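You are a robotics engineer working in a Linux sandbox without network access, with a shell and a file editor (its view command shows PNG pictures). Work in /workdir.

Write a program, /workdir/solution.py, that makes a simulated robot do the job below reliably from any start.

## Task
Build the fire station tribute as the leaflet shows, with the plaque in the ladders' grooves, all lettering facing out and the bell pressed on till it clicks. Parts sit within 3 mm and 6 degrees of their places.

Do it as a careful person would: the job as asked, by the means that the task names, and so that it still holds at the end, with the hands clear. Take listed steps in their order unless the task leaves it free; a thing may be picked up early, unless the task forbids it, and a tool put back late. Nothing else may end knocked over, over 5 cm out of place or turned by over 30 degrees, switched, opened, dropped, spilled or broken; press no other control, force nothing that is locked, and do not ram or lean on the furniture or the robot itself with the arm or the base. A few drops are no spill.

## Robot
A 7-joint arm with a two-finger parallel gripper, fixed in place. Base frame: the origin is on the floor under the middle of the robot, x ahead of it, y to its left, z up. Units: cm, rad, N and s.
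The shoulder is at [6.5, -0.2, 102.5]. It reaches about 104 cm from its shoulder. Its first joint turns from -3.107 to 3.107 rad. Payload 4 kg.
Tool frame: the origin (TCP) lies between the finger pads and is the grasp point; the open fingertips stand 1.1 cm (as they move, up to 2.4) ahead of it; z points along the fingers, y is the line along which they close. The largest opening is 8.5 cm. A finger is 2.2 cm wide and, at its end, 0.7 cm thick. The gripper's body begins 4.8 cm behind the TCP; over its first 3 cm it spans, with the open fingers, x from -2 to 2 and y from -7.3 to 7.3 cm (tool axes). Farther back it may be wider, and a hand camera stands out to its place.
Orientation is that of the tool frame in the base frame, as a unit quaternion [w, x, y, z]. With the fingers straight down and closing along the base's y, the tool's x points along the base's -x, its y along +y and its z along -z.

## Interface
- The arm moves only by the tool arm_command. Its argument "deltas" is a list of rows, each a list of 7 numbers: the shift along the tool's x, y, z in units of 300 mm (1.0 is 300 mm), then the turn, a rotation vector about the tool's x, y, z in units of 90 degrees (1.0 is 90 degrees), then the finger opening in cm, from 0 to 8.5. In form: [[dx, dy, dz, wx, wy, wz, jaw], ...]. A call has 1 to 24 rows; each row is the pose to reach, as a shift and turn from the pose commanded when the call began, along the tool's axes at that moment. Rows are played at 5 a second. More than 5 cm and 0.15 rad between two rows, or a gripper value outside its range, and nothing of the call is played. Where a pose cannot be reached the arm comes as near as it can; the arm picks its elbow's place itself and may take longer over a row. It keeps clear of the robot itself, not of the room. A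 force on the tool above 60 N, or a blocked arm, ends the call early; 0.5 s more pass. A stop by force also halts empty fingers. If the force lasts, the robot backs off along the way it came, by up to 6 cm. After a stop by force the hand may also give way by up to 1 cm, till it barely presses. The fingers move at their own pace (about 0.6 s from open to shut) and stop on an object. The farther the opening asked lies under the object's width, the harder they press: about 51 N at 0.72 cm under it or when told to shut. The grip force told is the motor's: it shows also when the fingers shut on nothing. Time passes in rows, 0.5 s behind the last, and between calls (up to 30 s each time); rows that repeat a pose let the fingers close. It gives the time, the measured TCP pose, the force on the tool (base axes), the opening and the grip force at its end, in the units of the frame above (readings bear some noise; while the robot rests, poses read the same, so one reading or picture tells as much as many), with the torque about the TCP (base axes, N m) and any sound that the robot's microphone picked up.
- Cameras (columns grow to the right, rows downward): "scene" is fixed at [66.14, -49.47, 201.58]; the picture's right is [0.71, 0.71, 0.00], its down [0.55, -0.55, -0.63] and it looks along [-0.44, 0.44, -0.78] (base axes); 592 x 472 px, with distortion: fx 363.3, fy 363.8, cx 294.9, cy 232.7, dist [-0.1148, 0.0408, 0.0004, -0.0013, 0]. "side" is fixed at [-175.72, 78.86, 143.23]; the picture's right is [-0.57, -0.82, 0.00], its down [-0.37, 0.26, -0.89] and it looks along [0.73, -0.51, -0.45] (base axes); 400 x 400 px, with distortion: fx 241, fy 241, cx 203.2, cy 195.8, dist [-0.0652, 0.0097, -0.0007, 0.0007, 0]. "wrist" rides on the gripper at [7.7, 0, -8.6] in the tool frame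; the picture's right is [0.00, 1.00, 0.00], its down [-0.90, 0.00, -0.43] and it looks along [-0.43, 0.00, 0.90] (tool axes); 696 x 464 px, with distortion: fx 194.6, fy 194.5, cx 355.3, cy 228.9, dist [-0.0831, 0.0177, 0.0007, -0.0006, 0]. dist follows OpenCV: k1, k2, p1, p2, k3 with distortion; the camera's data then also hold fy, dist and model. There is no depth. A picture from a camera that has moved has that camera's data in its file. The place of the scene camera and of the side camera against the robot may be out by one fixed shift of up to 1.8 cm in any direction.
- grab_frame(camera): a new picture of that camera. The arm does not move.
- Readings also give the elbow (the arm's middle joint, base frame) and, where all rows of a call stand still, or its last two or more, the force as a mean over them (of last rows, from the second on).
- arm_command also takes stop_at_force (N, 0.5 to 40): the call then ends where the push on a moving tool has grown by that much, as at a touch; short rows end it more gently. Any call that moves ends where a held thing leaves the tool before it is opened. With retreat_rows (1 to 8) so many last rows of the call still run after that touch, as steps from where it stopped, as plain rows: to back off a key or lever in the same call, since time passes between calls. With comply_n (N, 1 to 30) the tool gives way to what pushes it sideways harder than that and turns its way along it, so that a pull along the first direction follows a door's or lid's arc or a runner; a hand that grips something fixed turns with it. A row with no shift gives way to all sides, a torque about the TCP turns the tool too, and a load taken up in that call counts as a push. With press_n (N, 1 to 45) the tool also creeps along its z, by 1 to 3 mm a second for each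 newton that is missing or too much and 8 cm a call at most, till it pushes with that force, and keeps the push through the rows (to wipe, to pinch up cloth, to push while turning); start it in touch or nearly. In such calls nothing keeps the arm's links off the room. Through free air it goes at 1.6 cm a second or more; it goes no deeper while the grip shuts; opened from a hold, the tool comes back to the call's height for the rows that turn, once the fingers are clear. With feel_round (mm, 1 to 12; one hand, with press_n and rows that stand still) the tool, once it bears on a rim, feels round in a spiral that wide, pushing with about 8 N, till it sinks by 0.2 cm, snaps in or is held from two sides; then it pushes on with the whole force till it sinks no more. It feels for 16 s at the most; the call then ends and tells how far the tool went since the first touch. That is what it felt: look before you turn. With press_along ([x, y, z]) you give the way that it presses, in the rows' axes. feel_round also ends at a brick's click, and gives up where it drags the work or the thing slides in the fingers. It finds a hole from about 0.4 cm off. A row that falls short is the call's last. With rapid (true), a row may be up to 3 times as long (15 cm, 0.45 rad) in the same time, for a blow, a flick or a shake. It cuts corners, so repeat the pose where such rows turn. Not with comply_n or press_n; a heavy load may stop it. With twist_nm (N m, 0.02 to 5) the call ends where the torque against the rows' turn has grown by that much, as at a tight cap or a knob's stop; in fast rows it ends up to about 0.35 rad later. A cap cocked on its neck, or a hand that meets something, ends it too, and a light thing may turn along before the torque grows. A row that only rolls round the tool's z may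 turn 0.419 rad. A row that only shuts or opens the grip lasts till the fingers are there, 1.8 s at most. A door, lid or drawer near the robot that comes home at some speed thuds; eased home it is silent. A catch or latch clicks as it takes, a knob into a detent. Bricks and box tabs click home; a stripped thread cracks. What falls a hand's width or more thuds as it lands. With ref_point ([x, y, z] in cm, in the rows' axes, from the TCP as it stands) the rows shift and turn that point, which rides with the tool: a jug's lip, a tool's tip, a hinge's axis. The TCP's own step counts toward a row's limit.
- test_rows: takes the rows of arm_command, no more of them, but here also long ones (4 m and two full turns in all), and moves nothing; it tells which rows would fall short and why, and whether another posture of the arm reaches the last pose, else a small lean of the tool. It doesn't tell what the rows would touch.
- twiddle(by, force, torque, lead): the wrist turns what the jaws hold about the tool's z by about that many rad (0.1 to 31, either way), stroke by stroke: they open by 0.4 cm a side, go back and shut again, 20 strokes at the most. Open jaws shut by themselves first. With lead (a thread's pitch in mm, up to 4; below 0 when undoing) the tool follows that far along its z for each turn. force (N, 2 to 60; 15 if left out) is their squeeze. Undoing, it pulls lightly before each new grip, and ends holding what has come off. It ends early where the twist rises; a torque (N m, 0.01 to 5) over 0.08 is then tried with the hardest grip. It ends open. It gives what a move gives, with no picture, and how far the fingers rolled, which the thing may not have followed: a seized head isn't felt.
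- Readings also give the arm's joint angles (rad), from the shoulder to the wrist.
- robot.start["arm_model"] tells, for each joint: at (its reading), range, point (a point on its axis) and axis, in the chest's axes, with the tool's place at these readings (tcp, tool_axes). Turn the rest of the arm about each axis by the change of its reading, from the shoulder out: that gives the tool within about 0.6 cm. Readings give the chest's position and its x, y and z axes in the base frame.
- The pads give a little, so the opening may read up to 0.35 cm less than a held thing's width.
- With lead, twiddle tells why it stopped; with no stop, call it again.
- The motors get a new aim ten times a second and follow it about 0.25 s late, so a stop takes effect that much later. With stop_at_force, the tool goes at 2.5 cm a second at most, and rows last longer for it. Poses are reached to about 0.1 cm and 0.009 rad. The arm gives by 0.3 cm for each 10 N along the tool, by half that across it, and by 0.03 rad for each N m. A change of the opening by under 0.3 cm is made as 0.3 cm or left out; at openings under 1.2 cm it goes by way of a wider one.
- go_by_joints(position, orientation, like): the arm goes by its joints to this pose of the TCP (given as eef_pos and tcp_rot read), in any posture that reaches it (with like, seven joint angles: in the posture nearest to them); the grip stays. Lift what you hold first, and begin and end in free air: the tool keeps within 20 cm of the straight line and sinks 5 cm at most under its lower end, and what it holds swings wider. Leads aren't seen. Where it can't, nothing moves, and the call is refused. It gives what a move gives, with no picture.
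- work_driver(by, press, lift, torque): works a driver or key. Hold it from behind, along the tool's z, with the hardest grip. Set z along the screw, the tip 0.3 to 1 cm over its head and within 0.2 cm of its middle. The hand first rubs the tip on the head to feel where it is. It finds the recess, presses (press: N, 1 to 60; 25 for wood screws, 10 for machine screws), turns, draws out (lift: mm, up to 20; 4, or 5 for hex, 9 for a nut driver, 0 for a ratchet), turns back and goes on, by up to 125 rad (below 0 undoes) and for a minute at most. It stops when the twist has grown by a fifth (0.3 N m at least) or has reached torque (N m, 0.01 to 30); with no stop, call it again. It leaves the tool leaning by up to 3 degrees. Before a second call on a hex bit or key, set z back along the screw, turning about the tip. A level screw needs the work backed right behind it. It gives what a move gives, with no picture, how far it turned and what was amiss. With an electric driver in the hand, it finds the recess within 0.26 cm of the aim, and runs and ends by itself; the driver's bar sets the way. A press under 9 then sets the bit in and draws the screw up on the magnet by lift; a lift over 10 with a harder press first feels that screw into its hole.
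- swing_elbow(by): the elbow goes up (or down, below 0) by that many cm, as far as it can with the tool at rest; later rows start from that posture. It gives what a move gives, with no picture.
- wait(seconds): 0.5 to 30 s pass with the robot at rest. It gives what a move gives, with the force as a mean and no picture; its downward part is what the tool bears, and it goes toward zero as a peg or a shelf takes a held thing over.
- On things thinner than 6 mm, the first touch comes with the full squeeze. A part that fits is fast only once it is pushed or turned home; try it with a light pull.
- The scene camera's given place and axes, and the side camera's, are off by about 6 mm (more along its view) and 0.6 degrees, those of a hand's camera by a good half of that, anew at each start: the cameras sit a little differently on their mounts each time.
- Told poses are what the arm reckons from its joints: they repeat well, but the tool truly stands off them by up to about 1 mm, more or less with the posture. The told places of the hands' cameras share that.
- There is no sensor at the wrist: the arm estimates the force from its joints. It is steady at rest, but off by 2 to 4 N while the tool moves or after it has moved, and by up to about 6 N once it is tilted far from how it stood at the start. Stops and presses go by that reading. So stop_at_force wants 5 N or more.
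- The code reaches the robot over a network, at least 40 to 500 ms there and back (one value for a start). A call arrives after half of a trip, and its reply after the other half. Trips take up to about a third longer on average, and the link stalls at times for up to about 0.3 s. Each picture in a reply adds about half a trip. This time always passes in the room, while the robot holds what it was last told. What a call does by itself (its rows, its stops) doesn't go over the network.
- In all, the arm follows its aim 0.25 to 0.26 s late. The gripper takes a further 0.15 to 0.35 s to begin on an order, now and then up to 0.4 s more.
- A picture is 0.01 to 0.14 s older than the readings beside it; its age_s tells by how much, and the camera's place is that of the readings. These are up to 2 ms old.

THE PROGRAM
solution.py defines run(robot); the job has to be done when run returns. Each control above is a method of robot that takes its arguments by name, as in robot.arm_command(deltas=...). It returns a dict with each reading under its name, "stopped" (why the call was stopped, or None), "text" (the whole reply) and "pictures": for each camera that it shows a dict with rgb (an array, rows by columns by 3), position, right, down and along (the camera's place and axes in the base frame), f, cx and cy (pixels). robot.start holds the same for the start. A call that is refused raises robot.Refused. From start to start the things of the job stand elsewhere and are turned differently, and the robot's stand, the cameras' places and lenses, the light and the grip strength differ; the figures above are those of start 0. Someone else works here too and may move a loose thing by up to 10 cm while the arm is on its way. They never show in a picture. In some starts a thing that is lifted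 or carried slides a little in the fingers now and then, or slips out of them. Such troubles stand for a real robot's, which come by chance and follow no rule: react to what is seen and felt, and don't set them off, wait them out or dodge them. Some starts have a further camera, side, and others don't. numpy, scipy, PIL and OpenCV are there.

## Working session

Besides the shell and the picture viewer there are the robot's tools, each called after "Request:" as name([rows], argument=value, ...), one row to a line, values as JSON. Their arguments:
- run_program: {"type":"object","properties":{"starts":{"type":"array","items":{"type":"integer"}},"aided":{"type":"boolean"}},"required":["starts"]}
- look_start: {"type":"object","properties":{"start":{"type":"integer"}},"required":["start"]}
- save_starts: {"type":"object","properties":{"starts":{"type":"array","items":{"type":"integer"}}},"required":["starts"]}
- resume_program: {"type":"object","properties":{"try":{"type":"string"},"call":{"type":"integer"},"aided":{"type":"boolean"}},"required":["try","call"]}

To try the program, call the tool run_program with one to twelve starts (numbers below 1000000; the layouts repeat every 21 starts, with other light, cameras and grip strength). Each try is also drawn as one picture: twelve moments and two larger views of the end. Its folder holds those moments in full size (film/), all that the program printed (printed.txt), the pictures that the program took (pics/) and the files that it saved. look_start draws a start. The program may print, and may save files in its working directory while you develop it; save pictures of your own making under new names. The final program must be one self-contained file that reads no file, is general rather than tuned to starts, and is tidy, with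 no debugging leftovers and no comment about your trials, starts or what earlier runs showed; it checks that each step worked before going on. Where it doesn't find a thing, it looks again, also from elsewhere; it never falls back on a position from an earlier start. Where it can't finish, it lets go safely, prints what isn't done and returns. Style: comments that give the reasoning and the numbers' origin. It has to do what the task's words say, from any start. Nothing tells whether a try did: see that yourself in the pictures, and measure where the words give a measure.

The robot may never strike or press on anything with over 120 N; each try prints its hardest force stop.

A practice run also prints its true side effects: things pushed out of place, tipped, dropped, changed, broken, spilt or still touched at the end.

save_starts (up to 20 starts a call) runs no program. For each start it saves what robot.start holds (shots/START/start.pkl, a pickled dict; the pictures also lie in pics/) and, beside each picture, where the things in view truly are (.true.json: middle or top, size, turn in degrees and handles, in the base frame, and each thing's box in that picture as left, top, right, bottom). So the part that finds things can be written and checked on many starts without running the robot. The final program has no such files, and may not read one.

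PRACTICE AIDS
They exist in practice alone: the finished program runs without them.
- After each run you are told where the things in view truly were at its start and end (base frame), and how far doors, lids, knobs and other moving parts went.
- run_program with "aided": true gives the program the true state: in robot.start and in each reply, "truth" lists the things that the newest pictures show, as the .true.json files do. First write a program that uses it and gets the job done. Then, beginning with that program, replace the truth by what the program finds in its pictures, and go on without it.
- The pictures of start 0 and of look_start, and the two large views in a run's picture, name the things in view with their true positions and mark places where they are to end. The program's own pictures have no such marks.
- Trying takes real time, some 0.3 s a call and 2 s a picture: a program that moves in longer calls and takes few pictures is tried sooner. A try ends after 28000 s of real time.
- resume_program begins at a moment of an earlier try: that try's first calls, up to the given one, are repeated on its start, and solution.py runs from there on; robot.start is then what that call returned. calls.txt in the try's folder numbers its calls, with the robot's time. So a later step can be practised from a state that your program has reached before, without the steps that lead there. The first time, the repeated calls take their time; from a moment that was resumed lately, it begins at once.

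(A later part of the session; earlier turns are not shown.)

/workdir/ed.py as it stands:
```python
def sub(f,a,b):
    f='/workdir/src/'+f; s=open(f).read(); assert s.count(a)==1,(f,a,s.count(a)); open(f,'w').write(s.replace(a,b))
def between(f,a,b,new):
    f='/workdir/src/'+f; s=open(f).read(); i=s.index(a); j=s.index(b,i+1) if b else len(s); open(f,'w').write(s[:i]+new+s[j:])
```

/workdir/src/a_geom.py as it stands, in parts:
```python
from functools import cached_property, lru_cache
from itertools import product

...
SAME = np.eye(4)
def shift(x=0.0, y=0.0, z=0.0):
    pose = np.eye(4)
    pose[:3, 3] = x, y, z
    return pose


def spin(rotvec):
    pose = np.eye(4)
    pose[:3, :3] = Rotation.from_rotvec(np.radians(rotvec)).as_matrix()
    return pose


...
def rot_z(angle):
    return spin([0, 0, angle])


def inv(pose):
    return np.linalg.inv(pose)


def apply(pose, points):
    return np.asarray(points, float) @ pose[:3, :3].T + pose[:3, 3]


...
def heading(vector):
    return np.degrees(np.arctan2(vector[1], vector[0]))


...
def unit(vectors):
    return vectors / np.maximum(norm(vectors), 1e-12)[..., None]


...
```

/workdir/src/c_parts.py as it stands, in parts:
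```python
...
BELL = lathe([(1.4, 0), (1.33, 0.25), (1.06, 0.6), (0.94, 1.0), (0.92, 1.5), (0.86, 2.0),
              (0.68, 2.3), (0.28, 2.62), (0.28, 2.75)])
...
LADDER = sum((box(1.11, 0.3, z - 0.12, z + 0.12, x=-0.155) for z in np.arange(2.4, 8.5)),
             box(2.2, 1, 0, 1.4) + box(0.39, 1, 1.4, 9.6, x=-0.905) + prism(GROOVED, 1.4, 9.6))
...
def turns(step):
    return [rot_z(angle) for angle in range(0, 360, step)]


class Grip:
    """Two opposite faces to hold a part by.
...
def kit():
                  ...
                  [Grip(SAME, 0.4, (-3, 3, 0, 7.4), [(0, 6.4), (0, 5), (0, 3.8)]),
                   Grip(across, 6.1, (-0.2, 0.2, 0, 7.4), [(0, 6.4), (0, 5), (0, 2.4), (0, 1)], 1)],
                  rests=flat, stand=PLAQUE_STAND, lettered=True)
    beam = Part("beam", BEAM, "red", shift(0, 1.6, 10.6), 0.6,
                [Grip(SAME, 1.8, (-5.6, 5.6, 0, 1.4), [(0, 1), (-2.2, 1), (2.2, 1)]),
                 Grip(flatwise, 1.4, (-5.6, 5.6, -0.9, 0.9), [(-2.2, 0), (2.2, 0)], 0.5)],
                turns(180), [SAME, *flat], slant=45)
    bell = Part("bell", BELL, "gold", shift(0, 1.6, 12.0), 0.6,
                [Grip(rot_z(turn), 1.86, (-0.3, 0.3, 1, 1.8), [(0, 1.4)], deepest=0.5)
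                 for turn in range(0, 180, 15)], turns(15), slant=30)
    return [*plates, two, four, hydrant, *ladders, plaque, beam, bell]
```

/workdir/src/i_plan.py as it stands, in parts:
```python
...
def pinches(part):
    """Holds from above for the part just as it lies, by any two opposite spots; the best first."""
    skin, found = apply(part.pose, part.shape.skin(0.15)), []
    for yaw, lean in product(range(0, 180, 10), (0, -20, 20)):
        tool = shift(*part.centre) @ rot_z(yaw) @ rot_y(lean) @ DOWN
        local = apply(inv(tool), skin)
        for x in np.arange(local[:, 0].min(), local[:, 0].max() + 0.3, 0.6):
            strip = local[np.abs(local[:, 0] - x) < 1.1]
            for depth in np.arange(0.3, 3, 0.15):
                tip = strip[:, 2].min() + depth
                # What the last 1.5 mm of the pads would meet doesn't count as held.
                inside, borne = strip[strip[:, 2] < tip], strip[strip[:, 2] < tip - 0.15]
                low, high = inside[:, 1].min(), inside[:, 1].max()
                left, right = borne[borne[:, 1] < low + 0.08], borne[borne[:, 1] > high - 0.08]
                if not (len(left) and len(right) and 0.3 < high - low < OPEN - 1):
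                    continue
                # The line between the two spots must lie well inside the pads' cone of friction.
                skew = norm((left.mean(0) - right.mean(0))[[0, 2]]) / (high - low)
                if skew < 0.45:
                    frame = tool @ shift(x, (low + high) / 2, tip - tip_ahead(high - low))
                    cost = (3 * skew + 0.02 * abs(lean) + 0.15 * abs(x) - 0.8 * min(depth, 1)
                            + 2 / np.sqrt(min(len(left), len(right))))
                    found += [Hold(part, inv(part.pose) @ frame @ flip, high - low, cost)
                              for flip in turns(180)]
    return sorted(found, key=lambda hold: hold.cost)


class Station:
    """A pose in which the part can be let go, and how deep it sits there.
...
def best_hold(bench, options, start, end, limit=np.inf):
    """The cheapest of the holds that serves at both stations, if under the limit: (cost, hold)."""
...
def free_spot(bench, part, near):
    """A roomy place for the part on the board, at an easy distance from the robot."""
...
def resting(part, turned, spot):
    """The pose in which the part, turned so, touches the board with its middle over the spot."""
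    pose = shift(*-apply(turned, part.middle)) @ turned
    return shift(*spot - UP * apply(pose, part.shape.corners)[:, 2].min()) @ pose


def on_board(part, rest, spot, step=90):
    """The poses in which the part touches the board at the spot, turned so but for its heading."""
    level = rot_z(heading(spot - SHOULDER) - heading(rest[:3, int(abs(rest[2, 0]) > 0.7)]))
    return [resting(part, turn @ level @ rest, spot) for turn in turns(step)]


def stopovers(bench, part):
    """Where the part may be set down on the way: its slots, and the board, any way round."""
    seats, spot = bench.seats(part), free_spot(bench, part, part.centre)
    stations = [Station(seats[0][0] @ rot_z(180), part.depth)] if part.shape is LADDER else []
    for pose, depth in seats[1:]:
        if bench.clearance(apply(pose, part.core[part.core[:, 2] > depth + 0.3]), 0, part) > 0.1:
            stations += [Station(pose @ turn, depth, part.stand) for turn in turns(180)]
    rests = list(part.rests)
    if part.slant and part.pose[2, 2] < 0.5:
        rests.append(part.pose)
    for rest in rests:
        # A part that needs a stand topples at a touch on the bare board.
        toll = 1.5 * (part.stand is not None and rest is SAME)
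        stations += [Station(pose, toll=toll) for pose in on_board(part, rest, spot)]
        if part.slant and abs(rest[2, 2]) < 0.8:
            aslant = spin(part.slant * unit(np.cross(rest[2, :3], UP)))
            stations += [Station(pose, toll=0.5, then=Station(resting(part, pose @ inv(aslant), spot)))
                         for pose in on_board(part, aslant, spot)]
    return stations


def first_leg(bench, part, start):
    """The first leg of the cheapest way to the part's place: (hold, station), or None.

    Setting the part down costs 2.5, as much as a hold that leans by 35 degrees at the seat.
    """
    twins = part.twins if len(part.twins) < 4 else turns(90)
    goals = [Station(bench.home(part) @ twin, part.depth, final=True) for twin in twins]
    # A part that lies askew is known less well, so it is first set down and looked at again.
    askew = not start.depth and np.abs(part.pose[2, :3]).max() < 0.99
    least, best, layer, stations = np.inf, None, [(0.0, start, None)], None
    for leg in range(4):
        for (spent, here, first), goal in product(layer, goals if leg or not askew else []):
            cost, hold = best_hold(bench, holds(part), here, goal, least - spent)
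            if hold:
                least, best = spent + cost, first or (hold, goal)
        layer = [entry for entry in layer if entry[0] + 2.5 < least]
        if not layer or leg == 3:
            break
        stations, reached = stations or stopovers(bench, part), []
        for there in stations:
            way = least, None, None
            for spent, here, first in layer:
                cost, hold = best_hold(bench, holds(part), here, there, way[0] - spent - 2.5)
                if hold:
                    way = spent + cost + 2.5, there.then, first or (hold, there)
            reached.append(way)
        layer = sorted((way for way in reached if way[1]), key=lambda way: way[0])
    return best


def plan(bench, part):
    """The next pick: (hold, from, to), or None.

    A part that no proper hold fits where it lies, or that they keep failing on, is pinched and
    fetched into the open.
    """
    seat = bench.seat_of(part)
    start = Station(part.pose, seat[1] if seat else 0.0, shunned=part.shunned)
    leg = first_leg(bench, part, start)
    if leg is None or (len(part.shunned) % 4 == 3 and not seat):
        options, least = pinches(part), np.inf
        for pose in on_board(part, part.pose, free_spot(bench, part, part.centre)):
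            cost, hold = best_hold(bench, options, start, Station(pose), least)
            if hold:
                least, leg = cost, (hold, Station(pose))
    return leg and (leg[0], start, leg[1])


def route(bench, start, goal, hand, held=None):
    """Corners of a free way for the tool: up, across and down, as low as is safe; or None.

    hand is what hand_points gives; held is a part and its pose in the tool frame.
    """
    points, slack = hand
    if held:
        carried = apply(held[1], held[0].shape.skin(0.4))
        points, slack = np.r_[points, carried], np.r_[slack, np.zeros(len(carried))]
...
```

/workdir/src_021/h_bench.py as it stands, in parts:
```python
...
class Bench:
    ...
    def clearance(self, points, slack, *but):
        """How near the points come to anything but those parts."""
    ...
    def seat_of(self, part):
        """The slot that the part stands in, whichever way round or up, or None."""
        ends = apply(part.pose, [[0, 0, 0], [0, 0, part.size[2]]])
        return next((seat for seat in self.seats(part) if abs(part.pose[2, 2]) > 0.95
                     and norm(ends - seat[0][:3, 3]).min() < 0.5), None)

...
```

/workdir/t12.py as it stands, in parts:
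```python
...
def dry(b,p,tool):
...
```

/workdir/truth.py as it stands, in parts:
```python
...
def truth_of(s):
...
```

```bash
cd /workdir; cat src/j_work.py; cat rec.py sab.py goon.py ed.py lg.sh replay.py
```

```text
# ---------------------------------------------------------------------------------------------
# The work
# ---------------------------------------------------------------------------------------------

ATTEMPTS = 12                                   # picks per part, those for turning it over included
SURVEY = ((0, -13), (-15, -13), (-32, -12), (-34, 8), (-14, 11), (14, 11), (34, 8), (32, -12),
          (15, -13))
# The slots leave under 1 mm of play, so tries round a missed one lie about that far apart.
HOPS = np.r_[[(0, 0)], polygon(0.1, 4)[[1, 3, 0, 2]], polygon(0.19, 8)[[2, 6, 1, 5, 3, 7, 0, 4]]]


class Stuck(Exception):
    """The job can't go on; the text tells why."""


class Worker:
    """Looks, picks and places.  held is the part in the fingers and grasp its pose in the tool."""

    def __init__(self, arm, bench, offset):
        self.arm, self.bench, self.offset = arm, bench, offset
        self.held = self.grasp = None
        self.clicked = False
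        self.random = np.random.default_rng(0)

    # Going about and looking

    def look(self):
        view = self.arm.picture()
        view.camera = view.told @ self.offset
        view.layers = classify(view, self.bench.board)
        return view

    def rise(self, height):
        """Straight up, till the tool is at least that high over the board."""
        arm = self.arm
        arm.move(drawn_in(shift(z=max(0, self.bench.board[2, 3] + height - arm.aim[2, 3])) @ arm.aim))

    def travel(self, goal, jaw=None, feeling=True):
        """Goes to the pose by a free way; False if there is none, or the arm didn't get there.

        The fingers go to a new opening once they are up.  The way down ends at a touch, since
        something may have been put there, or the held part may have slid down.
        """
        arm = self.arm
        hand = hand_points(round(min(max(arm.gap, 0), OPEN), 1), jaw)
        corners = route(self.bench, arm.aim, goal, hand, self.held and (self.held, self.grasp))
        if corners is None:
            trace("noroute", self.held)
            return False
        if jaw is not None and abs(jaw - arm.jaw) > 0.05:
            if len(corners) > 1 and not arm.move(corners.pop(0), stride=3.0):
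                return False
            arm.jaw = jaw
        if not feeling:
            return arm.move(*corners, stride=3.0)
        return ((len(corners) < 2 or arm.move(*corners[:-1], stride=3.0))
                and arm.move(goal, stride=1.5, stop_at_force=12))

    def look_from(self, eye, yaw):
        """A picture from above that point, as low as is safe, or None."""
        points, slack = hand_points(0.0, OPEN)
        for height in np.arange(11, 22, 1.5):
            pose = drawn_in(shift(*eye[:2], self.bench.board[2, 3] + height) @ rot_z(yaw)
                            @ shift(-MOUNT[0, 3]) @ DOWN)
            if pose is not None and self.bench.clearance(apply(pose, points), slack) > 1.2:
                return self.look() if self.travel(pose, OPEN, feeling=False) else None
        return None

    def look_at(self, point, sides):
        """Pictures of the point from 11 cm to each of those sides (headings), the nearer first."""
        views, outward = [], heading(point - SHOULDER)
        for side in sorted(wrap(np.array(sides) - outward),
                           key=lambda side: abs(side - unfold(self.arm.aim)[5])):
            # Where the wrist can't face the point, the camera looks past the outside of a finger.
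            roll = side if abs(side) < 135 else side - 70 * np.sign(side)
            view = self.look_from(point + apply(rot_z(outward + side), [11, 0, 0]), outward + roll)
            if view is not None:
                views.append(view)
        return views

    def follow_base(self, views):
        """False if the views don't show the base in its place; it is then found anew."""
        bench = self.bench
        if bench.anchor(views):
            return True
        self.rise(24)
        base = find_base(self.arm, [bench.base[:3, 3]], bench.board[2, 3] + 24)
        if base is None:
            raise Stuck("can't find the base any more")
        bench.move_base(base)
        bench.anchor([self.look()])
        return False

    def survey(self, first=False):
        """Looks over the whole board, and finds the parts that are missing or have moved."""
        arm, bench = self.arm, self.bench
        # Not everything is known now, so the hand stays over all that can stand by this time.
        height, views = 19 if bench.in_place(bench.parts[-2]) else 15, []
        self.rise(height)
        arm.jaw = OPEN
        for x, y in SURVEY:
            arm.move(look_pose(apply(bench.board, [x, y, 0]), height))
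            views.append(self.look())
        if first:
            bench.measure_leaflet(views)
            while bench.identify(views, bench.unexplained(views, 1), False):
                pass
        else:
            self.follow_base(best_views(views, bench.base[:3, 3], 2))
            for part in bench.moved(views):
                part.pose = None
            for part in bench.missing():
                bench.search_slots(part, views)
        for beside in (1, 9):
            if bench.missing():
                bench.identify(views, bench.unexplained(views, beside), True)

    def inspect(self, part, turn=35):
        """Looks at the part from two sides, and checks that its neighbours are still there."""
        bench = self.bench
        if part.pose is None:
            return False
        front = heading(-part.pose[:3, 1 if abs(part.pose[2, 1]) < 0.7 else 0]) + turn
        views = self.look_at(part.centre, (front, front + 180))
        if views and bench.on_base(part.centre) and not self.follow_base(views):
            return False
        if not views or not bench.examine(part, views):
            part.pose = None
        for other in bench.moved(views):
            other.pose = None
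        return part.pose is not None

    def locate(self, part):
        """Confirms the part's pose from close by; what isn't where it was is searched for."""
        bench = self.bench
        for turn in (35, -35, 65, -65, 10):
            missing = len(bench.missing())
            if self.inspect(part, turn) and len(bench.missing()) == missing:
                return
            trace("lost", part, lost=[other.name for other in bench.missing()])
            self.survey()
        if not self.inspect(part):
            raise Stuck(f"can't find the {part.name}")

    # Picking

    def take(self, hold, depth):
        """Closes on the part and lifts it out of that depth; False if it isn't in the fingers."""
        arm, part = self.arm, hold.part
        if arm.move(part.pose @ hold.frame, stride=0.5, stop_at_force=8):
            arm.grip(0)
            trace("grip", part, gap=arm.gap, width=hold.grip.width)
            if -0.3 < arm.gap - hold.grip.width < (0.5 if hold.canted else 0.25):
                self.held, self.grasp = part, hold.centred(inv(arm.pose) @ part.pose)
                arm.span, part.pose = arm.gap, None
                arm.move(shift(z=depth + 0.9) @ arm.aim, stride=0.8)
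                return True
        trace("missed", part, stopped=arm.stopped)
        self.release(hold)
        return False

    def pick(self, hold, station):
        """Goes to the part, makes sure of its place, and takes it."""
        arm, bench, part = self.arm, self.bench, hold.part
        back = shift(z=-hold.back)
        if not self.travel(part.pose @ hold.frame @ back, hold.opening):
            return False
        # Seen from here, the errors of the arm's posture drop out.  It may also have been moved.
        view, blockers = self.look(), bench.blockers(part)
        flat = bench.flattened(part, part.pose) is not None
        pose, met = fit([view], part.shape, part.pose, np.array(LEVEL if flat else ANYHOW) / 4,
                        (4, 3, 2, 1), blockers, shift(*part.centre))
        trace("before", part, view=view, pose=pose, met=met, w=hold.grip.width, lean=np.degrees(np.arccos(min(1, -arm.pose[2, 2]))))
        if met < 0.3 or part.apart(pose, part.pose) > 0.5:
            return False
        part.pose = pose
        arm.move(pose @ hold.frame @ back, stride=1.5)
        return self.take(hold, station.depth)

    def let_go(self, hold):
        if self.held:
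            self.held.pose, self.held, self.arm.span = self.arm.pose @ self.grasp, None, None
        self.arm.grip(hold.opening)

    def release(self, hold):
        self.let_go(hold)
        self.arm.move(self.arm.aim @ shift(z=-hold.back), stride=1.5)

    # Placing

    def tool_for(self, pose):
        """The tool pose that puts the held part in this pose."""
        return pose @ inv(self.grasp)

    def height(self, pose):
        """How far the held part's lowest point is over where it would be in this pose."""
        now, then = (apply(p, self.held.shape.corners)[:, 2].min()
                     for p in (self.arm.pose @ self.grasp, pose))
        return now - then

    def settle(self, pose):
        """Brings the held part to the pose, sideways to a third of a millimetre; False if blocked.

        The motors move in steps of about 1 mm and half a degree, more than the slots' play.  Each
        new approach ends at another place between the steps, so it is made till one ends well.
        """
        arm, goal = self.arm, self.tool_for(pose)
        for attempt in range(16):
            wobble = self.random.uniform(-1, 1, 3) * [1.5, 1.5, 4]
            detour = [shift(z=0.7) @ goal @ spin(wobble)] if attempt else []
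            if not arm.move(*detour, goal, stride=1.5) or self.height(pose) > 0.4:
                return False
            if norm((arm.pose @ self.grasp - pose)[:2, 3]) < 0.025 + 0.003 * attempt:
                break
        return True

    def lower(self, pose, beyond=0.15):
        """Straight down towards the pose, to a touch; tells how high the part still is."""
        arm = self.arm
        arm.move(shift(z=-self.height(pose) - beyond) @ arm.pose, stride=0.3, stop_at_force=6)
        trace("lower", self.held, height=self.height(pose), stopped=bool(arm.stopped),
              off=pose_step(inv(pose) @ arm.pose @ self.grasp))
        return self.height(pose)

    def hover(self, station):
        """Carries the part over the slot, and looks how exactly the two lie."""
        bench, part = self.bench, self.held
        on_base = inv(bench.base) @ station.pose
        for _ in range(2):
            if not self.travel(self.tool_for(shift(z=station.depth + 0.9) @ station.pose)):
                return False
            view = self.look()
            # A thin part may lean by a degree or two between the pads; that shows well from here.
            pose, met = fit([view], part.shape, view.tool @ self.grasp, [0, 0.04, 0, 1.5, 0, 0.7],
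                            (2, 1, 1), frame=view.tool)
            trace("hover", part, view=view, held=self.grasp, met=met, d=pose_step(inv(view.tool) @ pose @ inv(self.grasp))[[1, 3, 5]])
            if met > SURE:
                self.grasp = inv(view.tool) @ pose
            if station.stand is not None:
                station.pose, _ = fit([view], station.stand, station.pose, [0.1, 0.1, 0, 0, 0, 1])
                return True
            found = self.follow_base([view])
            station.pose = bench.base @ on_base
            if found:
                return True
        return False

    def insert(self, station):
        """Lowers the part into its slot; where it meets the rim, it feels and tries round it."""
        arm, depth = self.arm, station.depth
        # The bell's catch stops it 1.5 mm short.  Only a low slot is firm enough to be felt for.
        snug = 0.35 if self.held.shape is BELL else 0.2
        low = station.pose[2, 3] - self.bench.board[2, 3] + depth < TIER + 0.1
        for attempt, hop in enumerate(HOPS[:5] if low else HOPS):
            seat = station.pose @ shift(*hop)
            if not self.settle(shift(z=depth + 0.3) @ seat):
                return False
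            height = self.lower(seat)
            on_rim = height > snug and -0.25 < height - depth < 0.15
            if on_rim and low and attempt == 2:
                arm.play([arm.aim] * 2, press_n=10, feel_round=3, press_along=list(-arm.pose[2, :3]))
                height = self.height(seat)
                trace("feel", self.held, height=height, off=pose_step(inv(seat) @ arm.pose @ self.grasp))
            if height < snug:
                return True
            arm.move(shift(z=max(0.3, depth + 0.5 - height)) @ arm.pose, stride=0.8)
            if not on_rim:
                return False
            if low and attempt == 2 and not self.hover(station):
                return False
        return False

    def set_down(self, hold, pose):
        """Stands the part on the bare board, turned as in the pose but for its heading."""
        bench, part = self.bench, self.held
        spot = free_spot(bench, part, self.arm.pose[:3, 3])
        places = [Station(resting(part, turn @ pose, spot)) for turn in turns(45)]
        place = min(places, key=lambda place: min(place.cost(bench, hold), 99)
                    + distance(self.tool_for(place.pose), self.arm.aim)[1] / 200)
        for _ in range(3):
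            if self.travel(self.tool_for(shift(z=2) @ place.pose)):
                self.lower(place.pose, 1.5)
                return place.pose
            self.arm.move(shift(z=2) @ self.arm.aim)
        raise Stuck(f"found no way to carry the {part.name}")

    def retake(self, hold, pose):
        """Takes the part afresh where it was set down, since it may have slid in the fingers.

        Let go, it settles flat, and the open fingers stay round it so that it can't topple.
        """
        part = self.held
        self.let_go(hold)
        view = self.look()
        part.pose = slid(view, part, pose)
        trace("gauge", part, view=view, pose=part.pose, d=pose_step(inv(pose) @ part.pose))
        return self.take(hold, 0)

    def press(self):
        """Presses the bell on till it clicks, with 55 N at most, and takes the load off again.

        The arm gives by 2.5 mm for each 3 N or so, partly sideways, which is made up for.
        """
        arm, clicks = self.arm, self.arm.clicks
        aim = start = arm.pose
        idle = arm.force[2]
        for _ in range(24):
            aim = shift(*(start[:3, 3] - arm.pose[:3, 3])[:2], -0.25) @ aim
            arm.play([aim] * 3, loaded=True)
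            trace("press", self.held, force=arm.force, clicks=arm.clicks, off=pose_step(inv(start) @ arm.pose))
            if arm.clicks > clicks or arm.stopped or arm.force[2] - idle > 52:
                break
        self.clicked = arm.clicks > clicks
        eased = shift(z=arm.pose[2, 3] - start[2, 3]) @ start
        arm.play([*between(arm.aim, eased, 0.4), eased, eased], loaded=True)
        trace("eased", self.held, force=arm.force, off=pose_step(inv(start) @ arm.pose))

    def place(self, hold, station):
        """Sets the part in at the station, or else down on the board."""
        for tries_left in (3, 2, 1, 0):
            if not station.depth:
                if self.travel(self.tool_for(shift(z=0.9) @ station.pose)):
                    self.lower(station.pose, 0.6)
                    break
            elif self.hover(station) and self.insert(station):
                if station.final and self.held.shape is BELL:
                    self.press()
                break
            pose = self.set_down(hold, station.pose)
            if tries_left and not self.retake(hold, pose):
                return
        self.release(hold)

    def done(self, part):
        return self.bench.in_place(part) and (part.shape is not BELL or self.clicked)

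    def build(self, part):
        """Brings one part to its place."""
        bench = self.bench
        for _ in range(ATTEMPTS):
            self.locate(part)
            trace("seen", part, pose=part.pose, off=pose_step(inv(bench.home(part)) @ part.pose))
            if self.done(part) or self.clicked:
                return
            _, hold, start, end = plan(bench, part)
            if hold is None:
                raise Stuck(f"found no way to take the {part.name}")
            try:
                if self.pick(hold, start):
                    self.place(hold, end)
            except Dropped:
                trace("dropped", part)
                self.held = None
        raise Stuck(f"the {part.name} didn't go into its place")


def run(robot):
    arm = Arm(robot)
    arm.square_up(110)
    hints = sorted((spot_base(View(picture)) for picture in robot.start["pictures"].values()),
                   key=lambda hint: -hint[0])
    base = find_base(arm, [pose[:3, 3] for score, pose in hints if score > 0.3], arm.pose[2, 3])
    offset, base, met = calibrate(calibration_views(arm, base), base)
    bench = Bench(base)
    worker = Worker(arm, bench, offset)
    trace("start", None, worker=worker, met=met)
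    worker.survey(first=True)
    for part in bench.parts:
        worker.build(part)
    worker.rise(22)


# ---- development only: records the calls, and logs against the truth ----
import pickle, time, traceback
np.set_printoptions(precision=2, suppress=True, linewidth=200)
LOG, CALLS, STATE, TRUTH, MARKS = [], [], {}, {}, []
KEYS = dict(zip([p.name for p in kit()], ['black name', 'gold name', 'white name', 'two', 'four', 'hydrant', 'ladder', 'ladder', 'finished', 'beam', 'bell']))


def true_of(part, near):
    c = [t for t in TRUTH.get('now', []) if KEYS[part.name] in t['name']]
    return min(c, key=lambda t: norm(np.array(t['centre']) - near)) if c else None


def trace(tag, part, view=None, worker=None, **k):
    if worker is not None:
        STATE['w'] = worker
    w = STATE.get('w')
    text = f"{len(CALLS):4d} {part.name[:12] if part else '':13s}{tag:8s}"
    pose = k.pop('pose', None)
    if 'held' in k:
        pose = w.arm.pose @ k.pop('held')
    if w is not None:
        b = w.bench
        MARKS.append(dict(n=len(CALLS), tag=tag, part=part and part.name, pose=pose, base=b.base, board=b.board, leaflet=b.leaflet, offset=w.offset,
                          grasp=w.grasp, aim=w.arm.aim, parts=[(p.pose, p.stand_pose, p.face, p.fallen) for p in b.parts]))
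    if pose is not None:
        c = apply(pose, part.middle); t = true_of(part, c)
        if t: text += f" err{c - t['centre']} yaw{wrap(heading(pose[:3, 0]) - t['yaw']):.0f} tilt{t['tilt']}"
    text += ' ' + ' '.join(f'{a}={round(float(b), 2) if isinstance(b, (float, np.floating)) else b}' for a, b in k.items())
    LOG.append(text)
    if STATE.get('echo'): print(text, flush=True)


class Recorder:
    def __init__(self, robot):
        self.robot, self.Refused, self.start = robot, robot.Refused, robot.start
        CALLS.append(('start', {}, self.pack(robot.start)))

    def pack(self, o, pictures=True):
        o = dict(o)
        if 'truth' in o:
            tr = o['truth']; tr = tr['things'] if isinstance(tr, dict) else tr
            if tr: TRUTH['now'] = tr
        if not STATE.get('keep'):
            o['pictures'] = {c: dict(p, rgb=cv2.imencode('.png', p['rgb'])[1]) for c, p in (o.get('pictures') or {}).items() if pictures}
        return o

    def __getattr__(self, name):
        def call(**k):
            o = getattr(self.robot, name)(**k)
            CALLS.append((name, k, self.pack(o, name == 'grab_frame') if not STATE.get('keep') else (self.pack(o), None)[1]))
            if o.get('heard') or o.get('stopped') and k.get('stop_at_force') != 6:
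                trace('event', None, heard=o.get('heard'), stopped=(o.get('stopped') or '')[:70], guard=k.get('stop_at_force'))
            return o
        return call


real_run = run


def run(robot):
    t = time.process_time()
    try:
        real_run(Recorder(robot))
    except Exception as e:
        LOG.append(traceback.format_exc()); print(repr(e))
    open('log.txt', 'w').write('\n'.join(LOG) + '\n')
    pickle.dump(CALLS, open('calls.pkl', 'wb'))
    pickle.dump(MARKS, open('marks.pkl', 'wb'))
    print('cpu', round(time.process_time() - t), {tag: sum(m['tag'] == tag for m in MARKS) for tag in ('STUCK', 'lost', 'dropped', 'gauge', 'feel', 'missed', 'noroute', 'hover', 'lower') if any(m['tag'] == tag for m in MARKS)})


# ---- development only: makes trouble on purpose ----
def sabotage(mode, only=None, seed=0):
    rng, done = np.random.default_rng(seed), set()
    take, travel, build = Worker.take, Worker.travel, Worker.build

    def bad_take(self, hold, depth):
        part = hold.part
        if mode == 'slide' and part.name not in done and (only is None or part.name in only):
            # grips the part off its intended hold, and believes the intended one
            done.add(part.name)
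            e = rng.uniform([-.3, .1, -6], [.3, .25 if part.size[2] < 3 or part.shape is HYDRANT else .7, 6])
            real = part.pose
            part.pose = real @ hold.frame @ shift(e[0], 0, 1.5 - e[1]) @ rot_y(e[2]) @ shift(z=-1.5) @ inv(hold.frame)
            trace('sabotage', part, e=e)
        return take(self, hold, depth)

    def bad_travel(self, goal, jaw=None, feeling=True):
        part = self.held
        if mode == 'drop' and part and part.name not in done and (only is None or part.name in only):
            done.add(part.name)
            c = route(self.bench, self.arm.aim, goal, hand_points(round(self.arm.gap, 1)), (part, self.grasp))
            share = rng.uniform(.1, .9)
            self.arm.move(c[0], fold(unfold(c[0]) * (1 - share) + unfold(c[-2]) * share))
            trace('sabotage', part, share=share, z=self.arm.pose[2, 3])
            self.arm.grip(self.arm.gap + 1.5)
        return travel(self, goal, jaw, feeling)

    def bad_play(self, poses, loaded=False, **k):
        opened = self.span is not None and self.jaw > 0
        r = play(self, poses, loaded, **k)
        if opened:
            self.span = None; self.grip(0); raise Dropped
        return r
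    play = Arm.play
    Worker.take, Worker.travel, Arm.play = bad_take, bad_travel, bad_play


_build = Worker.build


def build_on(self, part):
    try:
        _build(self, part)
    except Stuck as e:
        trace('STUCK', part, why=str(e))
        if self.held:
            self.held = self.arm.span = None
            self.arm.grip(self.arm.gap + 1)
        self.rise(22)


Worker.build = build_on
def sub(f,a,b):
    f='/workdir/src/'+f; s=open(f).read(); assert s.count(a)==1,(f,a,s.count(a)); open(f,'w').write(s.replace(a,b))
def between(f,a,b,new):
    f='/workdir/src/'+f; s=open(f).read(); i=s.index(a); j=s.index(b,i+1) if b else len(s); open(f,'w').write(s[:i]+new+s[j:])
#!/bin/bash
# lg.sh run [from-regex] : compact log
grep -v '^ *File\|^    [a-z~^ -]' runs/$1*/log.txt | sed -n "/${2:-.}/,\$p" | grep -v -e ' grip ' -e letters -e upright -e anchor ${3:+-e "$3"} | sed 's/  */ /g; s/\[ /[/g' | cut -c1-${W:-130}
"""Offline helpers: views and truth-based bench from a recorded run."""
from truth import *
from ba import overlay, look, rect
exec(open('/workdir/rec.py').read().replace('real_run = run','real_run = globals().get("run")'))
import dev; dev.trace=trace
class End(BaseException): pass
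class Fake:
    class Refused(Exception): pass
    def __init__(s,run,stop=None,strict=True):
        s.calls=load(glob.glob(f'runs/{run}*/calls.pkl')[0]); s.i=0; s.stop=stop or len(s.calls); s.start=s.un(s.calls[0][2]); s.strict=strict
    def un(s,o):
        o=dict(o); o['pictures']={c:dict(p,rgb=cv2.imdecode(p['rgb'],1)) for c,p in (o.get('pictures') or {}).items()}; return o
    def __getattr__(s,name):
        def call(**k):
            s.i+=1
            if s.i>=s.stop: raise End('stop')
            n,a,o=s.calls[s.i]
            if n!=name: raise End(f'diverged at {s.i}: {n} vs {name}')
            return s.un(o)
        return call
def replay(run,stop=None,echo=False):
    STATE.update(keep=True,echo=echo); f=Fake(run,stop)
    try: real_run(Recorder(f))
    except End as e: print(e)
    return STATE['w']
class Run:
    """Direct access, without replaying: calibration is redone and cached."""
    def __init__(s,run):
        s.f=Fake(run); s.dir=glob.glob(f'runs/{run}*')[0]; s.calls=s.f.calls
        s.pics=[i for i,c in enumerate(s.calls) if c[0]=='grab_frame']
        try: s.off,s.base=load(s.dir+'/cal.pkl')
        except Exception:
            w=replay(run,int(open(s.dir+'/log.txt').readline().split()[0])+1); s.off,s.base=w.offset,w.bench.base; pickle.dump((s.off,s.base),open(s.dir+'/cal.pkl','wb'))
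        s.bench=Bench(s.base)
    def view(s,i):
        o=s.f.un(s.calls[i][2]); v=View(o['pictures']['wrist']); j=i
        while 'finger_gap' not in s.calls[j][2]: j-=1
        v.gap=round(min(max(s.calls[j][2]['finger_gap'],0),OPEN),1); v.fingers=apply(v.tool,(pads(v.gap)+links(v.gap)).triangles)
        v.camera=v.told@s.off; v.layers=classify(v,s.bench.board); return v
    def before(s,i,n=1): return [s.view(j) for j in [p for p in s.pics if p<i][-n:]]
    def truth(s,i):
        while 'truth' not in s.calls[i][2]: i-=1
        tr=s.calls[i][2]['truth']; return tr['things'] if isinstance(tr,dict) else tr
def crop(v,shape,pose,blockers=NOTHING,half=None,size=330,dots=True,gain=1):
    P=apply(pose,shape.corners); c=P.mean(0); half=half or norm(P-c).max()*1.25
    im=look(v,c,half,size,gain)
    if dots:
        z=unit(c-v.eye); x=unit(np.cross(z,UP)); y=np.cross(z,x)
        p,_=edge_points(v,shape,pose,blockers,1.5); d=apply(pose,p)-v.eye; k=norm(c-v.eye)/(d@z)
        for a,b in zip(d@x*k,d@y*k): cv2.circle(im,(int(size/2+a*size/2/half),int(size/2+b*size/2/half)),1,(0,255,0),-1)
    return im
def save(ims,n): cv2.imwrite('/workdir/pics/tmp.png',tile(ims,n))
def restore(run,n=None,tag=None):
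    M=load(glob.glob(f'runs/{run}*/marks.pkl')[0]); m=[m for m in M if (n is None or m['n']<=n) and (tag is None or m['tag']==tag)][-1]
    b=Bench(m['base']); b.board=m['board']; b.leaflet=m['leaflet']
    for p,s in zip(b.parts,m['parts']): p.pose,p.stand_pose,p.face,p.fallen=s
    return b,m
class Run(Run):
    def __init__(s,run,n=None,tag=None):
        s.f=Fake(run); s.calls=s.f.calls; s.pics=[i for i,c in enumerate(s.calls) if c[0]=='grab_frame']
        s.bench,s.m=restore(run,n,tag); s.off=s.m['offset']; s.part=next((p for p in s.bench.parts if p.name==s.m['part']),None)
```

```bash
cd /workdir; cat t12.py t13.py why.py truth.py dev.py | head -150
```

```text
from truth import *
import time
def bench_of(s):
    B,T=truth_of(s); b=Bench(B); used=[]; b.leaflet=(-24,24,18.2)
    keys=['black name','gold name','white name','two','four','hydrant','ladder','ladder','finished','beam','bell']
    for p,k in zip(b.parts,keys):
        c=[t for t in sorted(T,key=lambda t:t['centre'][0]) if k in t['name'] and not any(norm(np.subtract(t['centre'],u))<1 for u in used)]
        if not c: continue
        t=c[0]; used.append(t['centre'])
        p.pose=shift(*t['centre'][:2],74.9)@rot_z(t['yaw'])
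        if k=='hydrant': p.pose=p.pose@shift(0,.16)
        if t['tilt']>5:
            sg=1 if apply(inv(B),t['centre'])[1]<0 else -1
            R=B@rot_x(sg*t['tilt'])@inv(B); R[:3,3]=0
            p.pose=shift(*t['centre'])@R@rot_z(t['yaw'])@shift(z=-.7)
        if p.stand: p.stand_pose=p.pose
    return b
def dry(b,p,tool):
    out=''
    for n in range(5):
        t=time.time(); pl=plan(b,p)
        if pl is None: return out+' NOPLAN',tool
        h,a,z=pl
        pre=a.pose@h.frame@shift(z=-h.back)
        r1=route(b,tool,pre,hand_points(h.opening))
        r2=route(b,shift(z=a.depth+.9)@a.pose@h.frame,shift(z=z.depth+.9)@z.pose@h.frame,hand_points(h.closed),(p,inv(h.frame)))
        lean=[np.degrees(np.arccos(min(1,-(q.pose@h.frame)[2,2]))) for q in (a,z)]
        out+=f' [{'w' if h.grip else 'P'}{h.width:.1f} t{apply(h.frame,[0,0,tip_ahead(h.width)])[2]:.1f} l{lean[0]:.0f}/{lean[1]:.0f} {'S' if z.depth else 'T' if z.then is not z else 'b'} {time.time()-t:.0f}s'+(' NOROUTE1' if r1 is None else '')+(' NOROUTE2' if r2 is None else '')+']'
        p.pose=z.then.pose; tool=z.pose@h.frame@shift(z=-h.back)
        if z.final: break
    return out,tool
if __name__=='__main__':
  for s in map(int,sys.argv[1:]):
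    b=bench_of(s); tool=look_pose(b.base[:3,3],15); o=f'== {s}'
    for p in b.parts:
        if p.pose is None: continue
        r,tool=dry(b,p,tool)
        if len(sys.argv)<3 or 'NO' in r or r.count('[')>1 or 'l0/0' not in r: o+=f'\n  {p.name[:12]}{r}'
    print(o,flush=True)
# planner for fallen parts
from t12 import *
from replay import trace
rng=np.random.default_rng(int(sys.argv[2]))
def stable(p):
    h=ConvexHull(p.shape.corners); out=[]
    for e in np.unique(h.equations.round(3),axis=0):
        n=unit(e[:3]); com=p.middle if p.shape not in (BELL,HYDRANT) else p.middle*[0,0,.8]
        foot=com-(com@n+e[3])*n
        on=p.shape.corners[np.abs(p.shape.corners@n+e[3])<.01]
        R=Rotation.align_vectors([-UP],[n])[0].as_matrix()
        d=cv2.pointPolygonTest(cv2.convexHull((on@R.T)[:,:2].astype(np.float32)),tuple(map(float,(foot@R.T)[:2])),True)
        if d>.1:
            T=np.eye(4); T[:3,:3]=R; out.append((d/-(com@n+e[3]),T))
    return out
s=int(sys.argv[1])
b=bench_of(s)
for p in b.parts:
    if p.pose is None: p.pose=b.home(p); continue
    if len(sys.argv)<4 or any(k in p.name for k in sys.argv[3:]):
      rests=stable(p); 
      if len(rests)>6: rests=[rests[i] for i in rng.choice(len(rests),4,replace=False)]
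      for w,T in rests:
        if p.stand and w<.15: continue
        spot=free_spot(b,p,p.centre+rng.uniform(-20,20,3))
        p.pose=resting(p,rot_z(rng.uniform(0,360))@T,spot)
        r,_=dry(b,p,look_pose(b.base[:3,3],19))
        print(p.name[:12],np.round(T[2,:3],2),f'{w:.2f}',r,flush=True)
    p.pose=b.home(p)
from t12 import *
from collections import Counter
def why(b,st,h):
    p=h.part; tool=st.pose@h.frame
    if -tool[2,2]<np.cos(np.radians(MOST_LEAN)): return 'lean'
    before, above = tool @ shift(z=-h.back), shift(z=st.depth + 0.9) @ tool
    if not h.sound: return 'unsound'
    cl=[]
    for pose,gap in ((tool,h.closed),(tool,h.opening),(before,h.opening)):
        pts,sl=hand_points(gap); cl.append([b.clearance(apply(pose,pts[sl==k]),k,p) for k in (.7,.25,0)])
    cl=np.min(cl,0)
    r=all([within_reach(t) for t in (tool,before,above)])
    bad=[n+f'{c:.1f}' for n,c in zip(('wrist','link','pad'),cl) if c<.12]+([] if r else ['reach'])
    return f'l{np.degrees(np.arccos(min(1,-tool[2,2]))):.0f}r{unfold(tool)[5]:.0f}:'+(','.join(bad) or 'ok')
def pairs(b,p,a,z,n=8):
    out=[(h.grip.width,h.flush,why(b,a,h),why(b,z,h)) for h in holds(p) if why(b,a,h).endswith('ok')]
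    out=[o for o in out if o[3]!='lean']
    for o in out[:n]: print('   ',o)
from dev import *
def truth_of(s):
    T={}
    for c in ['scene','wrist','side']:
        try:
            for t in json.load(open(f'shots/{s}/pics/000_{c}.true.json'))['things']: T[(t['name'],tuple(t['centre']))]=t
        except Exception as e: pass
    b=[t for t in T.values() if 'finished' in t['name']][0]
    B=shift(*b['centre'][:2],74.9)@rot_z(-45)@shift(-21.5,4)
    return B,list(T.values())
def unpack(d,off):
    v=View.__new__(View); v.__dict__.update(d); v.rgb=v.rgb.astype(np.float32); v.camera=v.told@off; return v
def survey(run):
    d=load(glob.glob(f'runs/{run}/survey.pkl')[0]); o=d['off']
    d['cal']=[unpack(v,o) for v in d['cal']]; d['sur']=[unpack(v,o) for v in d['sur']]
    d['close']={k:[unpack(v,o) for v in L] for k,L in d.get('close',{}).items()}
    return d
def tile(ims,n):
    ims=[i if i.ndim==3 else np.dstack([i]*3) for i in ims]
    h=max(i.shape[0] for i in ims);w=max(i.shape[1] for i in ims)
    ims=[np.pad(i,((0,h-i.shape[0]),(0,w-i.shape[1]),(0,0))) for i in ims]
    while len(ims)%n: ims.append(ims[0]*0)
    return np.vstack([np.hstack(ims[i:i+n]) for i in range(0,len(ims),n)])
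def bgr(v): return np.ascontiguousarray(v.rgb[:,:,::-1].astype(np.uint8))
RUNS=sorted(f.split('/')[1] for f in glob.glob('runs/01[01]*/survey.pkl'))
SHAPES={'name plate':PLATE,'plaque':PLAQUE,'beam':BEAM,'bell':BELL,'hydrant':BARREL,'grooved':LADDER,'two':prism(TWO,0,1.4),'four':prism(FOUR,0,1.4),'large red':BASE}
def true_things(d):
    out=[]
    for t in d['truth']:
        for k,sh in SHAPES.items():
            if k in t['name']:
                p=shift(*t['centre'][:2],74.9)@rot_z(t['yaw'])
                if k=='hydrant': p=p@shift(0,.16)
                if not any(n==t['name'] and norm(q[:3,3]-p[:3,3])<1 for n,_,q,_ in out): out.append((t['name'],sh,p,t['tilt']))
    return out
def render(v,sh,pose):
    m=np.zeros(v.rgb.shape[:2],np.uint8)
    T=apply(pose,sh.triangles) if isinstance(sh,Shape) else sh
    for t in v.project(T): 
        if np.abs(t).max()<3000: cv2.fillConvexPoly(m,np.round(t*16).astype(np.int32),1,shift=4)
    return m
import glob,pickle,json,sys
for f in sorted(glob.glob('/workdir/src/*.py')): exec(compile(open(f).read(),f,'exec'))
def load(f): return pickle.load(open(f,'rb'))
np.set_printoptions(precision=3,suppress=True,linewidth=170)
```

```bash
cd /workdir; cat > q.py <<'EOF'
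from ed import *
sub('c_parts.py','''                [Grip(rot_z(turn), 1.86, (-0.3, 0.3, 1, 1.8), [(0, 1.4)], deepest=0.5)
                 for turn in range(0, 180, 15)], turns(15), slant=30)''','''                [Grip(rot_z(turn), 1.86, (-0.3, 0.3, 1, 1.8),
                      [(0, 1.4)] + [(0, 2), (-0.5, 1.9), (0.5, 1.9)] * (turn == 0), deepest=0.5)
                 for turn in range(0, 180, 15)], turns(15), slant=30)''')
between('i_plan.py','def stopovers','def first_leg','''def aslant(part, rest, other, angle, spot):
    """Stations from which the part falls on to the rest: it leans by the angle towards another."""
    tilt = spin(angle * unit(np.cross(other[2, :3], rest[2, :3])))
    return [Station(pose, toll=0.5, then=Station(resting(part, pose @ inv(tilt), spot)))
            for pose in on_board(part, rest @ tilt, spot)]


def stopovers(bench, part):
    """Where the part may be set down on the way: its slots, and the board, any way round."""
    seats, spot = bench.seats(part), free_spot(bench, part, part.centre)
    stations = [Station(seats[0][0] @ rot_z(180), part.depth)] if part.shape is LADDER else []
    for pose, depth in seats[1:]:
        if bench.clearance(apply(pose, part.core[part.core[:, 2] > depth + 0.3]), 0, part) > 0.1:
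            stations += [Station(pose @ turn, depth, part.stand) for turn in turns(180)]
    for rest in part.rests:
        # A part that needs a stand topples at a touch on the bare board.
        toll = 1.5 * (part.stand is not None and rest is SAME)
        stations += [Station(pose, toll=toll) for pose in on_board(part, rest, spot)]
        if part.slant and abs(rest[2, 2]) < 0.8:
            stations += aslant(part, SAME, rest, part.slant, spot)
            if part.pose[2, 2] < -0.5:
                stations += aslant(part, rest, part.pose, 30, spot)
    if part.slant and len(part.rests) == 1 and abs(part.pose[2, 2]) < 0.8:
        # A round part has no firm rest on its side, but can be laid down again as it lies.
        stations += [Station(pose) for pose in on_board(part, part.pose, spot)]
        stations += aslant(part, SAME, part.pose, part.slant, spot)
    return stations


''')
between('i_plan.py','def plan(','def route','''def plan(bench, part):
    """The next pick: (hold, from, to), or None.

    A part that no proper hold fits where it lies, or that they keep failing on, is pinched and
    fetched into the open, if possible on to one of its rests.
    """
    seat = bench.seat_of(part)
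    start = Station(part.pose, seat[1] if seat else 0.0, shunned=part.shunned)
    leg = first_leg(bench, part, start)
    if leg is None or (len(part.shunned) % 4 == 3 and not seat):
        usable = (hold for hold in pinches(part) if start.cost(bench, hold) < np.inf)
        options, least = list(islice(usable, 80)), np.inf
        as_it_lies = on_board(part, part.pose, free_spot(bench, part, part.centre))
        for there in [*stopovers(bench, part), *(Station(pose, toll=1) for pose in as_it_lies)]:
            cost, hold = best_hold(bench, options, start, there, least)
            if hold and not there.depth:
                least, leg = cost, (hold, there)
    return leg and (leg[0], start, leg[1])


''')
sub('a_geom.py','from itertools import product','from itertools import islice, product')
EOF
python q.py
cat > q.py <<'EOF'
import re
s=open('t13.py').read()
s=s.replace("        r,_=dry(b,p,","        if p.shape is BELL: p.pose=p.pose@rot_z(heading(p.pose[2,:2]))\n        r,_=dry(b,p,")
open('t13.py','w').write(s)
EOF
python q.py; sed -i 's/h.grip.width/h.width/' why.py
(timeout 500 python t13.py 0 1 bell > /tmp/a.txt 2>&1 &) ; timeout 500 python t13.py 0 1 beam; cat /tmp/a.txt
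```

```text
beam [-0.   -0.68 -0.74] 0.43  [w1.4 t0.7 l48/46 T 9s] [w1.8 t0.3 l0/0 S 1s]
beam [0. 0. 1.] 0.90  [w1.8 t0.3 l0/0 S 1s]
beam [-1.  0.  0.] 0.07  [w1.8 t-0.0 l60/30 S 1s]
beam [ 0.    0.68 -0.74] 0.43  [P7.0 t1.7 l0/47 b 3s] [w1.4 t0.7 l0/45 T 4s] [w1.8 t0.3 l0/0 S 1s]
bell [-0.54  0.8  -0.26] 0.19  [w1.9 t2.0 l15/60 T 5s] [w1.9 t0.9 l0/0 S 1s]
bell [0. 0. 1.] 1.25  [w1.9 t0.9 l0/0 S 1s]
bell [-0.95 -0.19 -0.26] 0.19  [w1.9 t2.0 l15/60 T 2s] [w1.9 t0.9 l0/0 S 1s]
bell [ 0.19 -0.95 -0.26] 0.19  [w1.9 t2.0 l15/60 T 2s] [w1.9 t0.9 l0/0 S 1s]
```

```bash
cd /workdir; cat > q.py <<'EOF'
from ed import *
sub('i_plan.py','''            strip = local[np.abs(local[:, 0] - x) < 1.1]
            for depth in np.arange(0.3, 3, 0.15):
                tip = strip[:, 2].min() + depth
                # What the last 1.5 mm of the pads would meet doesn't count as held.
                inside, borne = strip[strip[:, 2] < tip], strip[strip[:, 2] < tip - 0.15]
''','''            strip = local[np.abs(local[:, 0] - x) < 1.1]
            for depth in np.arange(0.3, 3, 0.15):
                tip = strip[:, 2].min() + depth
                # What only the pads' rims would meet doesn't count as held.
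                inside = strip[strip[:, 2] < tip]
                borne = inside[(inside[:, 2] < tip - 0.15) & (np.abs(inside[:, 0] - x) < 0.9)]
''')
EOF
python q.py
(timeout 550 python t13.py 0 2 beam hydrant ladder > /tmp/a.txt 2>&1 &) ; timeout 550 python t12.py $(seq 0 19); cat /tmp/a.txt
```

```text
== 0
  hydrant [w2.4 t3.5 l8/8 S 2s]
  right ladder [w1.0 t7.6 l8/8 S 0s]
== 1
== 2
  digit 4 [w2.5 t0.6 l22/8 b 1s] [w3.4 t0.6 l0/0 S 0s]
  hydrant [w2.4 t3.5 l8/8 S 2s]
  right ladder [w1.0 t7.6 l8/8 S 0s]
== 3
  digit 4 [w2.5 t0.9 l25/15 b 2s] [w3.4 t0.6 l0/0 S 0s]
  left ladder [w2.2 t6.0 l8/8 S 1s]
  right ladder [w2.2 t7.6 l15/15 S 5s] [w1.0 t7.6 l0/0 S 0s]
== 4
== 5
  digit 4 [w3.4 t0.9 l15/15 S 1s]
== 6
== 7
== 8
  left ladder [w2.2 t7.6 l15/15 S 1s]
  right ladder [w2.2 t7.8 l30/30 S 4s] [w1.0 t7.6 l0/0 S 0s]
  bell [w1.9 t0.9 l8/8 S 3s]
== 9
== 10
  hydrant [w2.4 t3.5 l8/8 S 1s]
  right ladder [w1.0 t7.6 l8/8 S 0s]
== 11
== 12
  right ladder [w1.0 t7.6 l8/8 S 1s]
== 13
== 14
== 15
  digit 4 [w3.4 t0.9 l45/45 b 2s] [w3.4 t0.6 l0/0 S 0s]
  hydrant [w2.4 t3.5 l15/15 S 2s]
== 16
  digit 2 [w2.4 t0.6 l8/8 b 1s] [w3.4 t0.6 l0/0 S 0s]
  right ladder [w1.0 t7.6 l8/8 S 0s]
== 17
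== 18
  digit 2 [w3.4 t0.9 l8/8 S 0s]
  digit 4 NOPLAN
  right ladder [w1.0 t7.6 l8/8 S 0s]
== 19
  left ladder [w1.0 t7.6 l8/8 S 1s]
  right ladder [w2.2 t7.6 l8/8 S 1s]
hydrant [ 0.16 -0.99 -0.02] 0.16  [w2.4 t3.8 l33/48 T 4s] [w2.4 t3.5 l0/0 S 0s]
hydrant [-0.  0. -1.] 0.07  [P2.6 t1.1 l0/0 b 6s] [P2.6 t1.1 l0/0 b 3s] [P2.6 t1.1 l0/0 b 3s] [P2.6 t1.1 l0/0 b 3s] [P2.6 t1.1 l0/0 b 4s]
hydrant [ 0.83 -0.54  0.13] 0.07  [P5.7 t2.6 l0/0 b 4s] [w2.4 t3.7 l54/30 b 1s] [w2.4 t3.5 l0/0 S 0s]
hydrant [ 0.83  0.56 -0.03] 0.20  [w2.4 t3.8 l47/45 b 2s] [w2.4 t3.5 l0/0 S 1s]
left ladder [1. 0. 0.] 0.45  [w1.0 t7.1 l45/45 S 1s]
left ladder [0. 1. 0.] 2.20  [w2.2 t9.0 l30/60 S 8s] [w1.0 t7.6 l0/0 S 1s]
left ladder [-0. -1.  0.] 2.20  [w2.2 t7.2 l15/15 b 6s] [w2.2 t9.0 l30/60 S 2s] [w1.0 t7.6 l0/0 S 0s]
left ladder [-1.  0.  0.] 0.45  [w1.0 t5.8 l60/30 S 1s]
right ladder [1. 0. 0.] 0.45  [P1.1 t4.2 l0/0 b 6s] [P1.1 t-0.0 l0/0 b 3s] [P1.1 t-0.0 l0/0 b 3s] [P1.1 t-0.0 l0/0 b 3s] [P1.1 t-0.0 l0/0 b 3s]
right ladder [0. 1. 0.] 2.20  [w2.2 t9.0 l30/60 b 5s] [w1.0 t7.6 l0/0 S 0s]
right ladder [-0. -1.  0.] 2.20  [w2.2 t9.0 l30/60 S 9s] [w1.0 t7.6 l0/0 S 0s]
right ladder [-1.  0.  0.] 0.45  [w1.0 t8.7 l45/45 S 1s]
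beam [-0. -1.  0.] 0.44  [w1.4 t0.7 l0/45 T 8s] [w1.8 t0.3 l0/0 S 1s]
beam [1. 0. 0.] 0.07  [w1.4 t0.7 l60/30 b 14s] [w1.4 t0.7 l0/45 T 8s] [w1.8 t0.3 l0/0 S 1s]
beam [0. 1. 0.] 0.44  [w1.4 t0.7 l0/45 T 4s] [w1.8 t0.3 l0/0 S 0s]
beam [ 0.    0.68 -0.74] 0.43  [P2.3 t1.0 l0/17 T 3s] [w1.4 t0.7 l0/45 T 4s] [w1.8 t0.3 l0/0 S 0s]
```

```bash
cd /workdir; cat > q.py <<'EOF'
from ed import *
between('i_plan.py','    for rest in part.rests:\n        # A part that needs','def first_leg','''    # What came to lie some other way, such as a round part on its side, will lie so again.
    other_way = all(rest[2, :3] @ part.pose[2, :3] < 0.9 for rest in part.rests)
    for rest in part.rests + [part.pose] * other_way:
        # A part that needs a stand topples at a touch on the bare board.
        toll = 1.5 * (part.stand is not None and abs(rest[2, 2]) > 0.5)
        stations += [Station(pose, toll=toll) for pose in on_board(part, rest, spot)]
        if part.slant and abs(rest[2, 2]) < 0.6:
            stations += aslant(part, SAME, rest, part.slant, spot)
            if part.pose[2, 2] < -0.6:
                stations += aslant(part, rest, part.pose, 30, spot)
    return stations


''')
EOF
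python q.py
cat > q.py <<'EOF'
from why import *
for s in (15,16,18):
    B,T=truth_of(s)
    for t in T:
        if t['tilt']>3 or (s==18): print(s,t['name'][:30],apply(inv(B@shift(0,-4)),t['centre']),t['yaw'],t['tilt'])
EOF
python q.py; timeout 500 python t13.py 0 2 right
```

```text
18 black name plate [-22.482   4.95    1.5  ] -45.0 0
18 gold name plate [-22.482  -9.051   1.5  ] -45.0 0
18 white name plate [-22.482  -2.121   1.5  ] -45.0 0
18 gold number two block [-32.24    5.515   0.7  ] 81.0 0
18 gold number four block [28.288 13.718  0.7  ] -109.0 0
18 grooved model ladder [17.54  8.91  4.8 ] -45.0 0
18 grooved model ladder [25.036  8.91   4.8  ] -45.0 0
18 finished plaque [21.5 -0.   3.7] -45.0 0
18 red top beam [  2.055 -14.637   1.   ] 106.0 0
18 yellow model hydrant [-29.624 -14.779   2.7  ] 157.0 0
18 gold model bell [28.005 -1.131  1.4  ] -68.0 0
18 blue project board [0.004 0.    0.2  ] -45.0 0
18 large red hexagon base [0.004 3.96  1.5  ] -45.0 0
right ladder [1. 0. 0.] 0.45  [w1.0 t8.6 l30/60 S 1s]
right ladder [0. 1. 0.] 2.20  [w2.2 t9.0 l30/60 S 3s] [w1.0 t7.6 l0/0 S 0s]
right ladder [-0. -1.  0.] 2.20  [w2.2 t9.0 l30/60 S 8s] [w1.0 t7.6 l0/0 S 0s]
right ladder [-1.  0.  0.] 0.45  [w1.0 t8.7 l30/60 S 4s] [w1.0 t7.6 l0/0 S 0s]
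```

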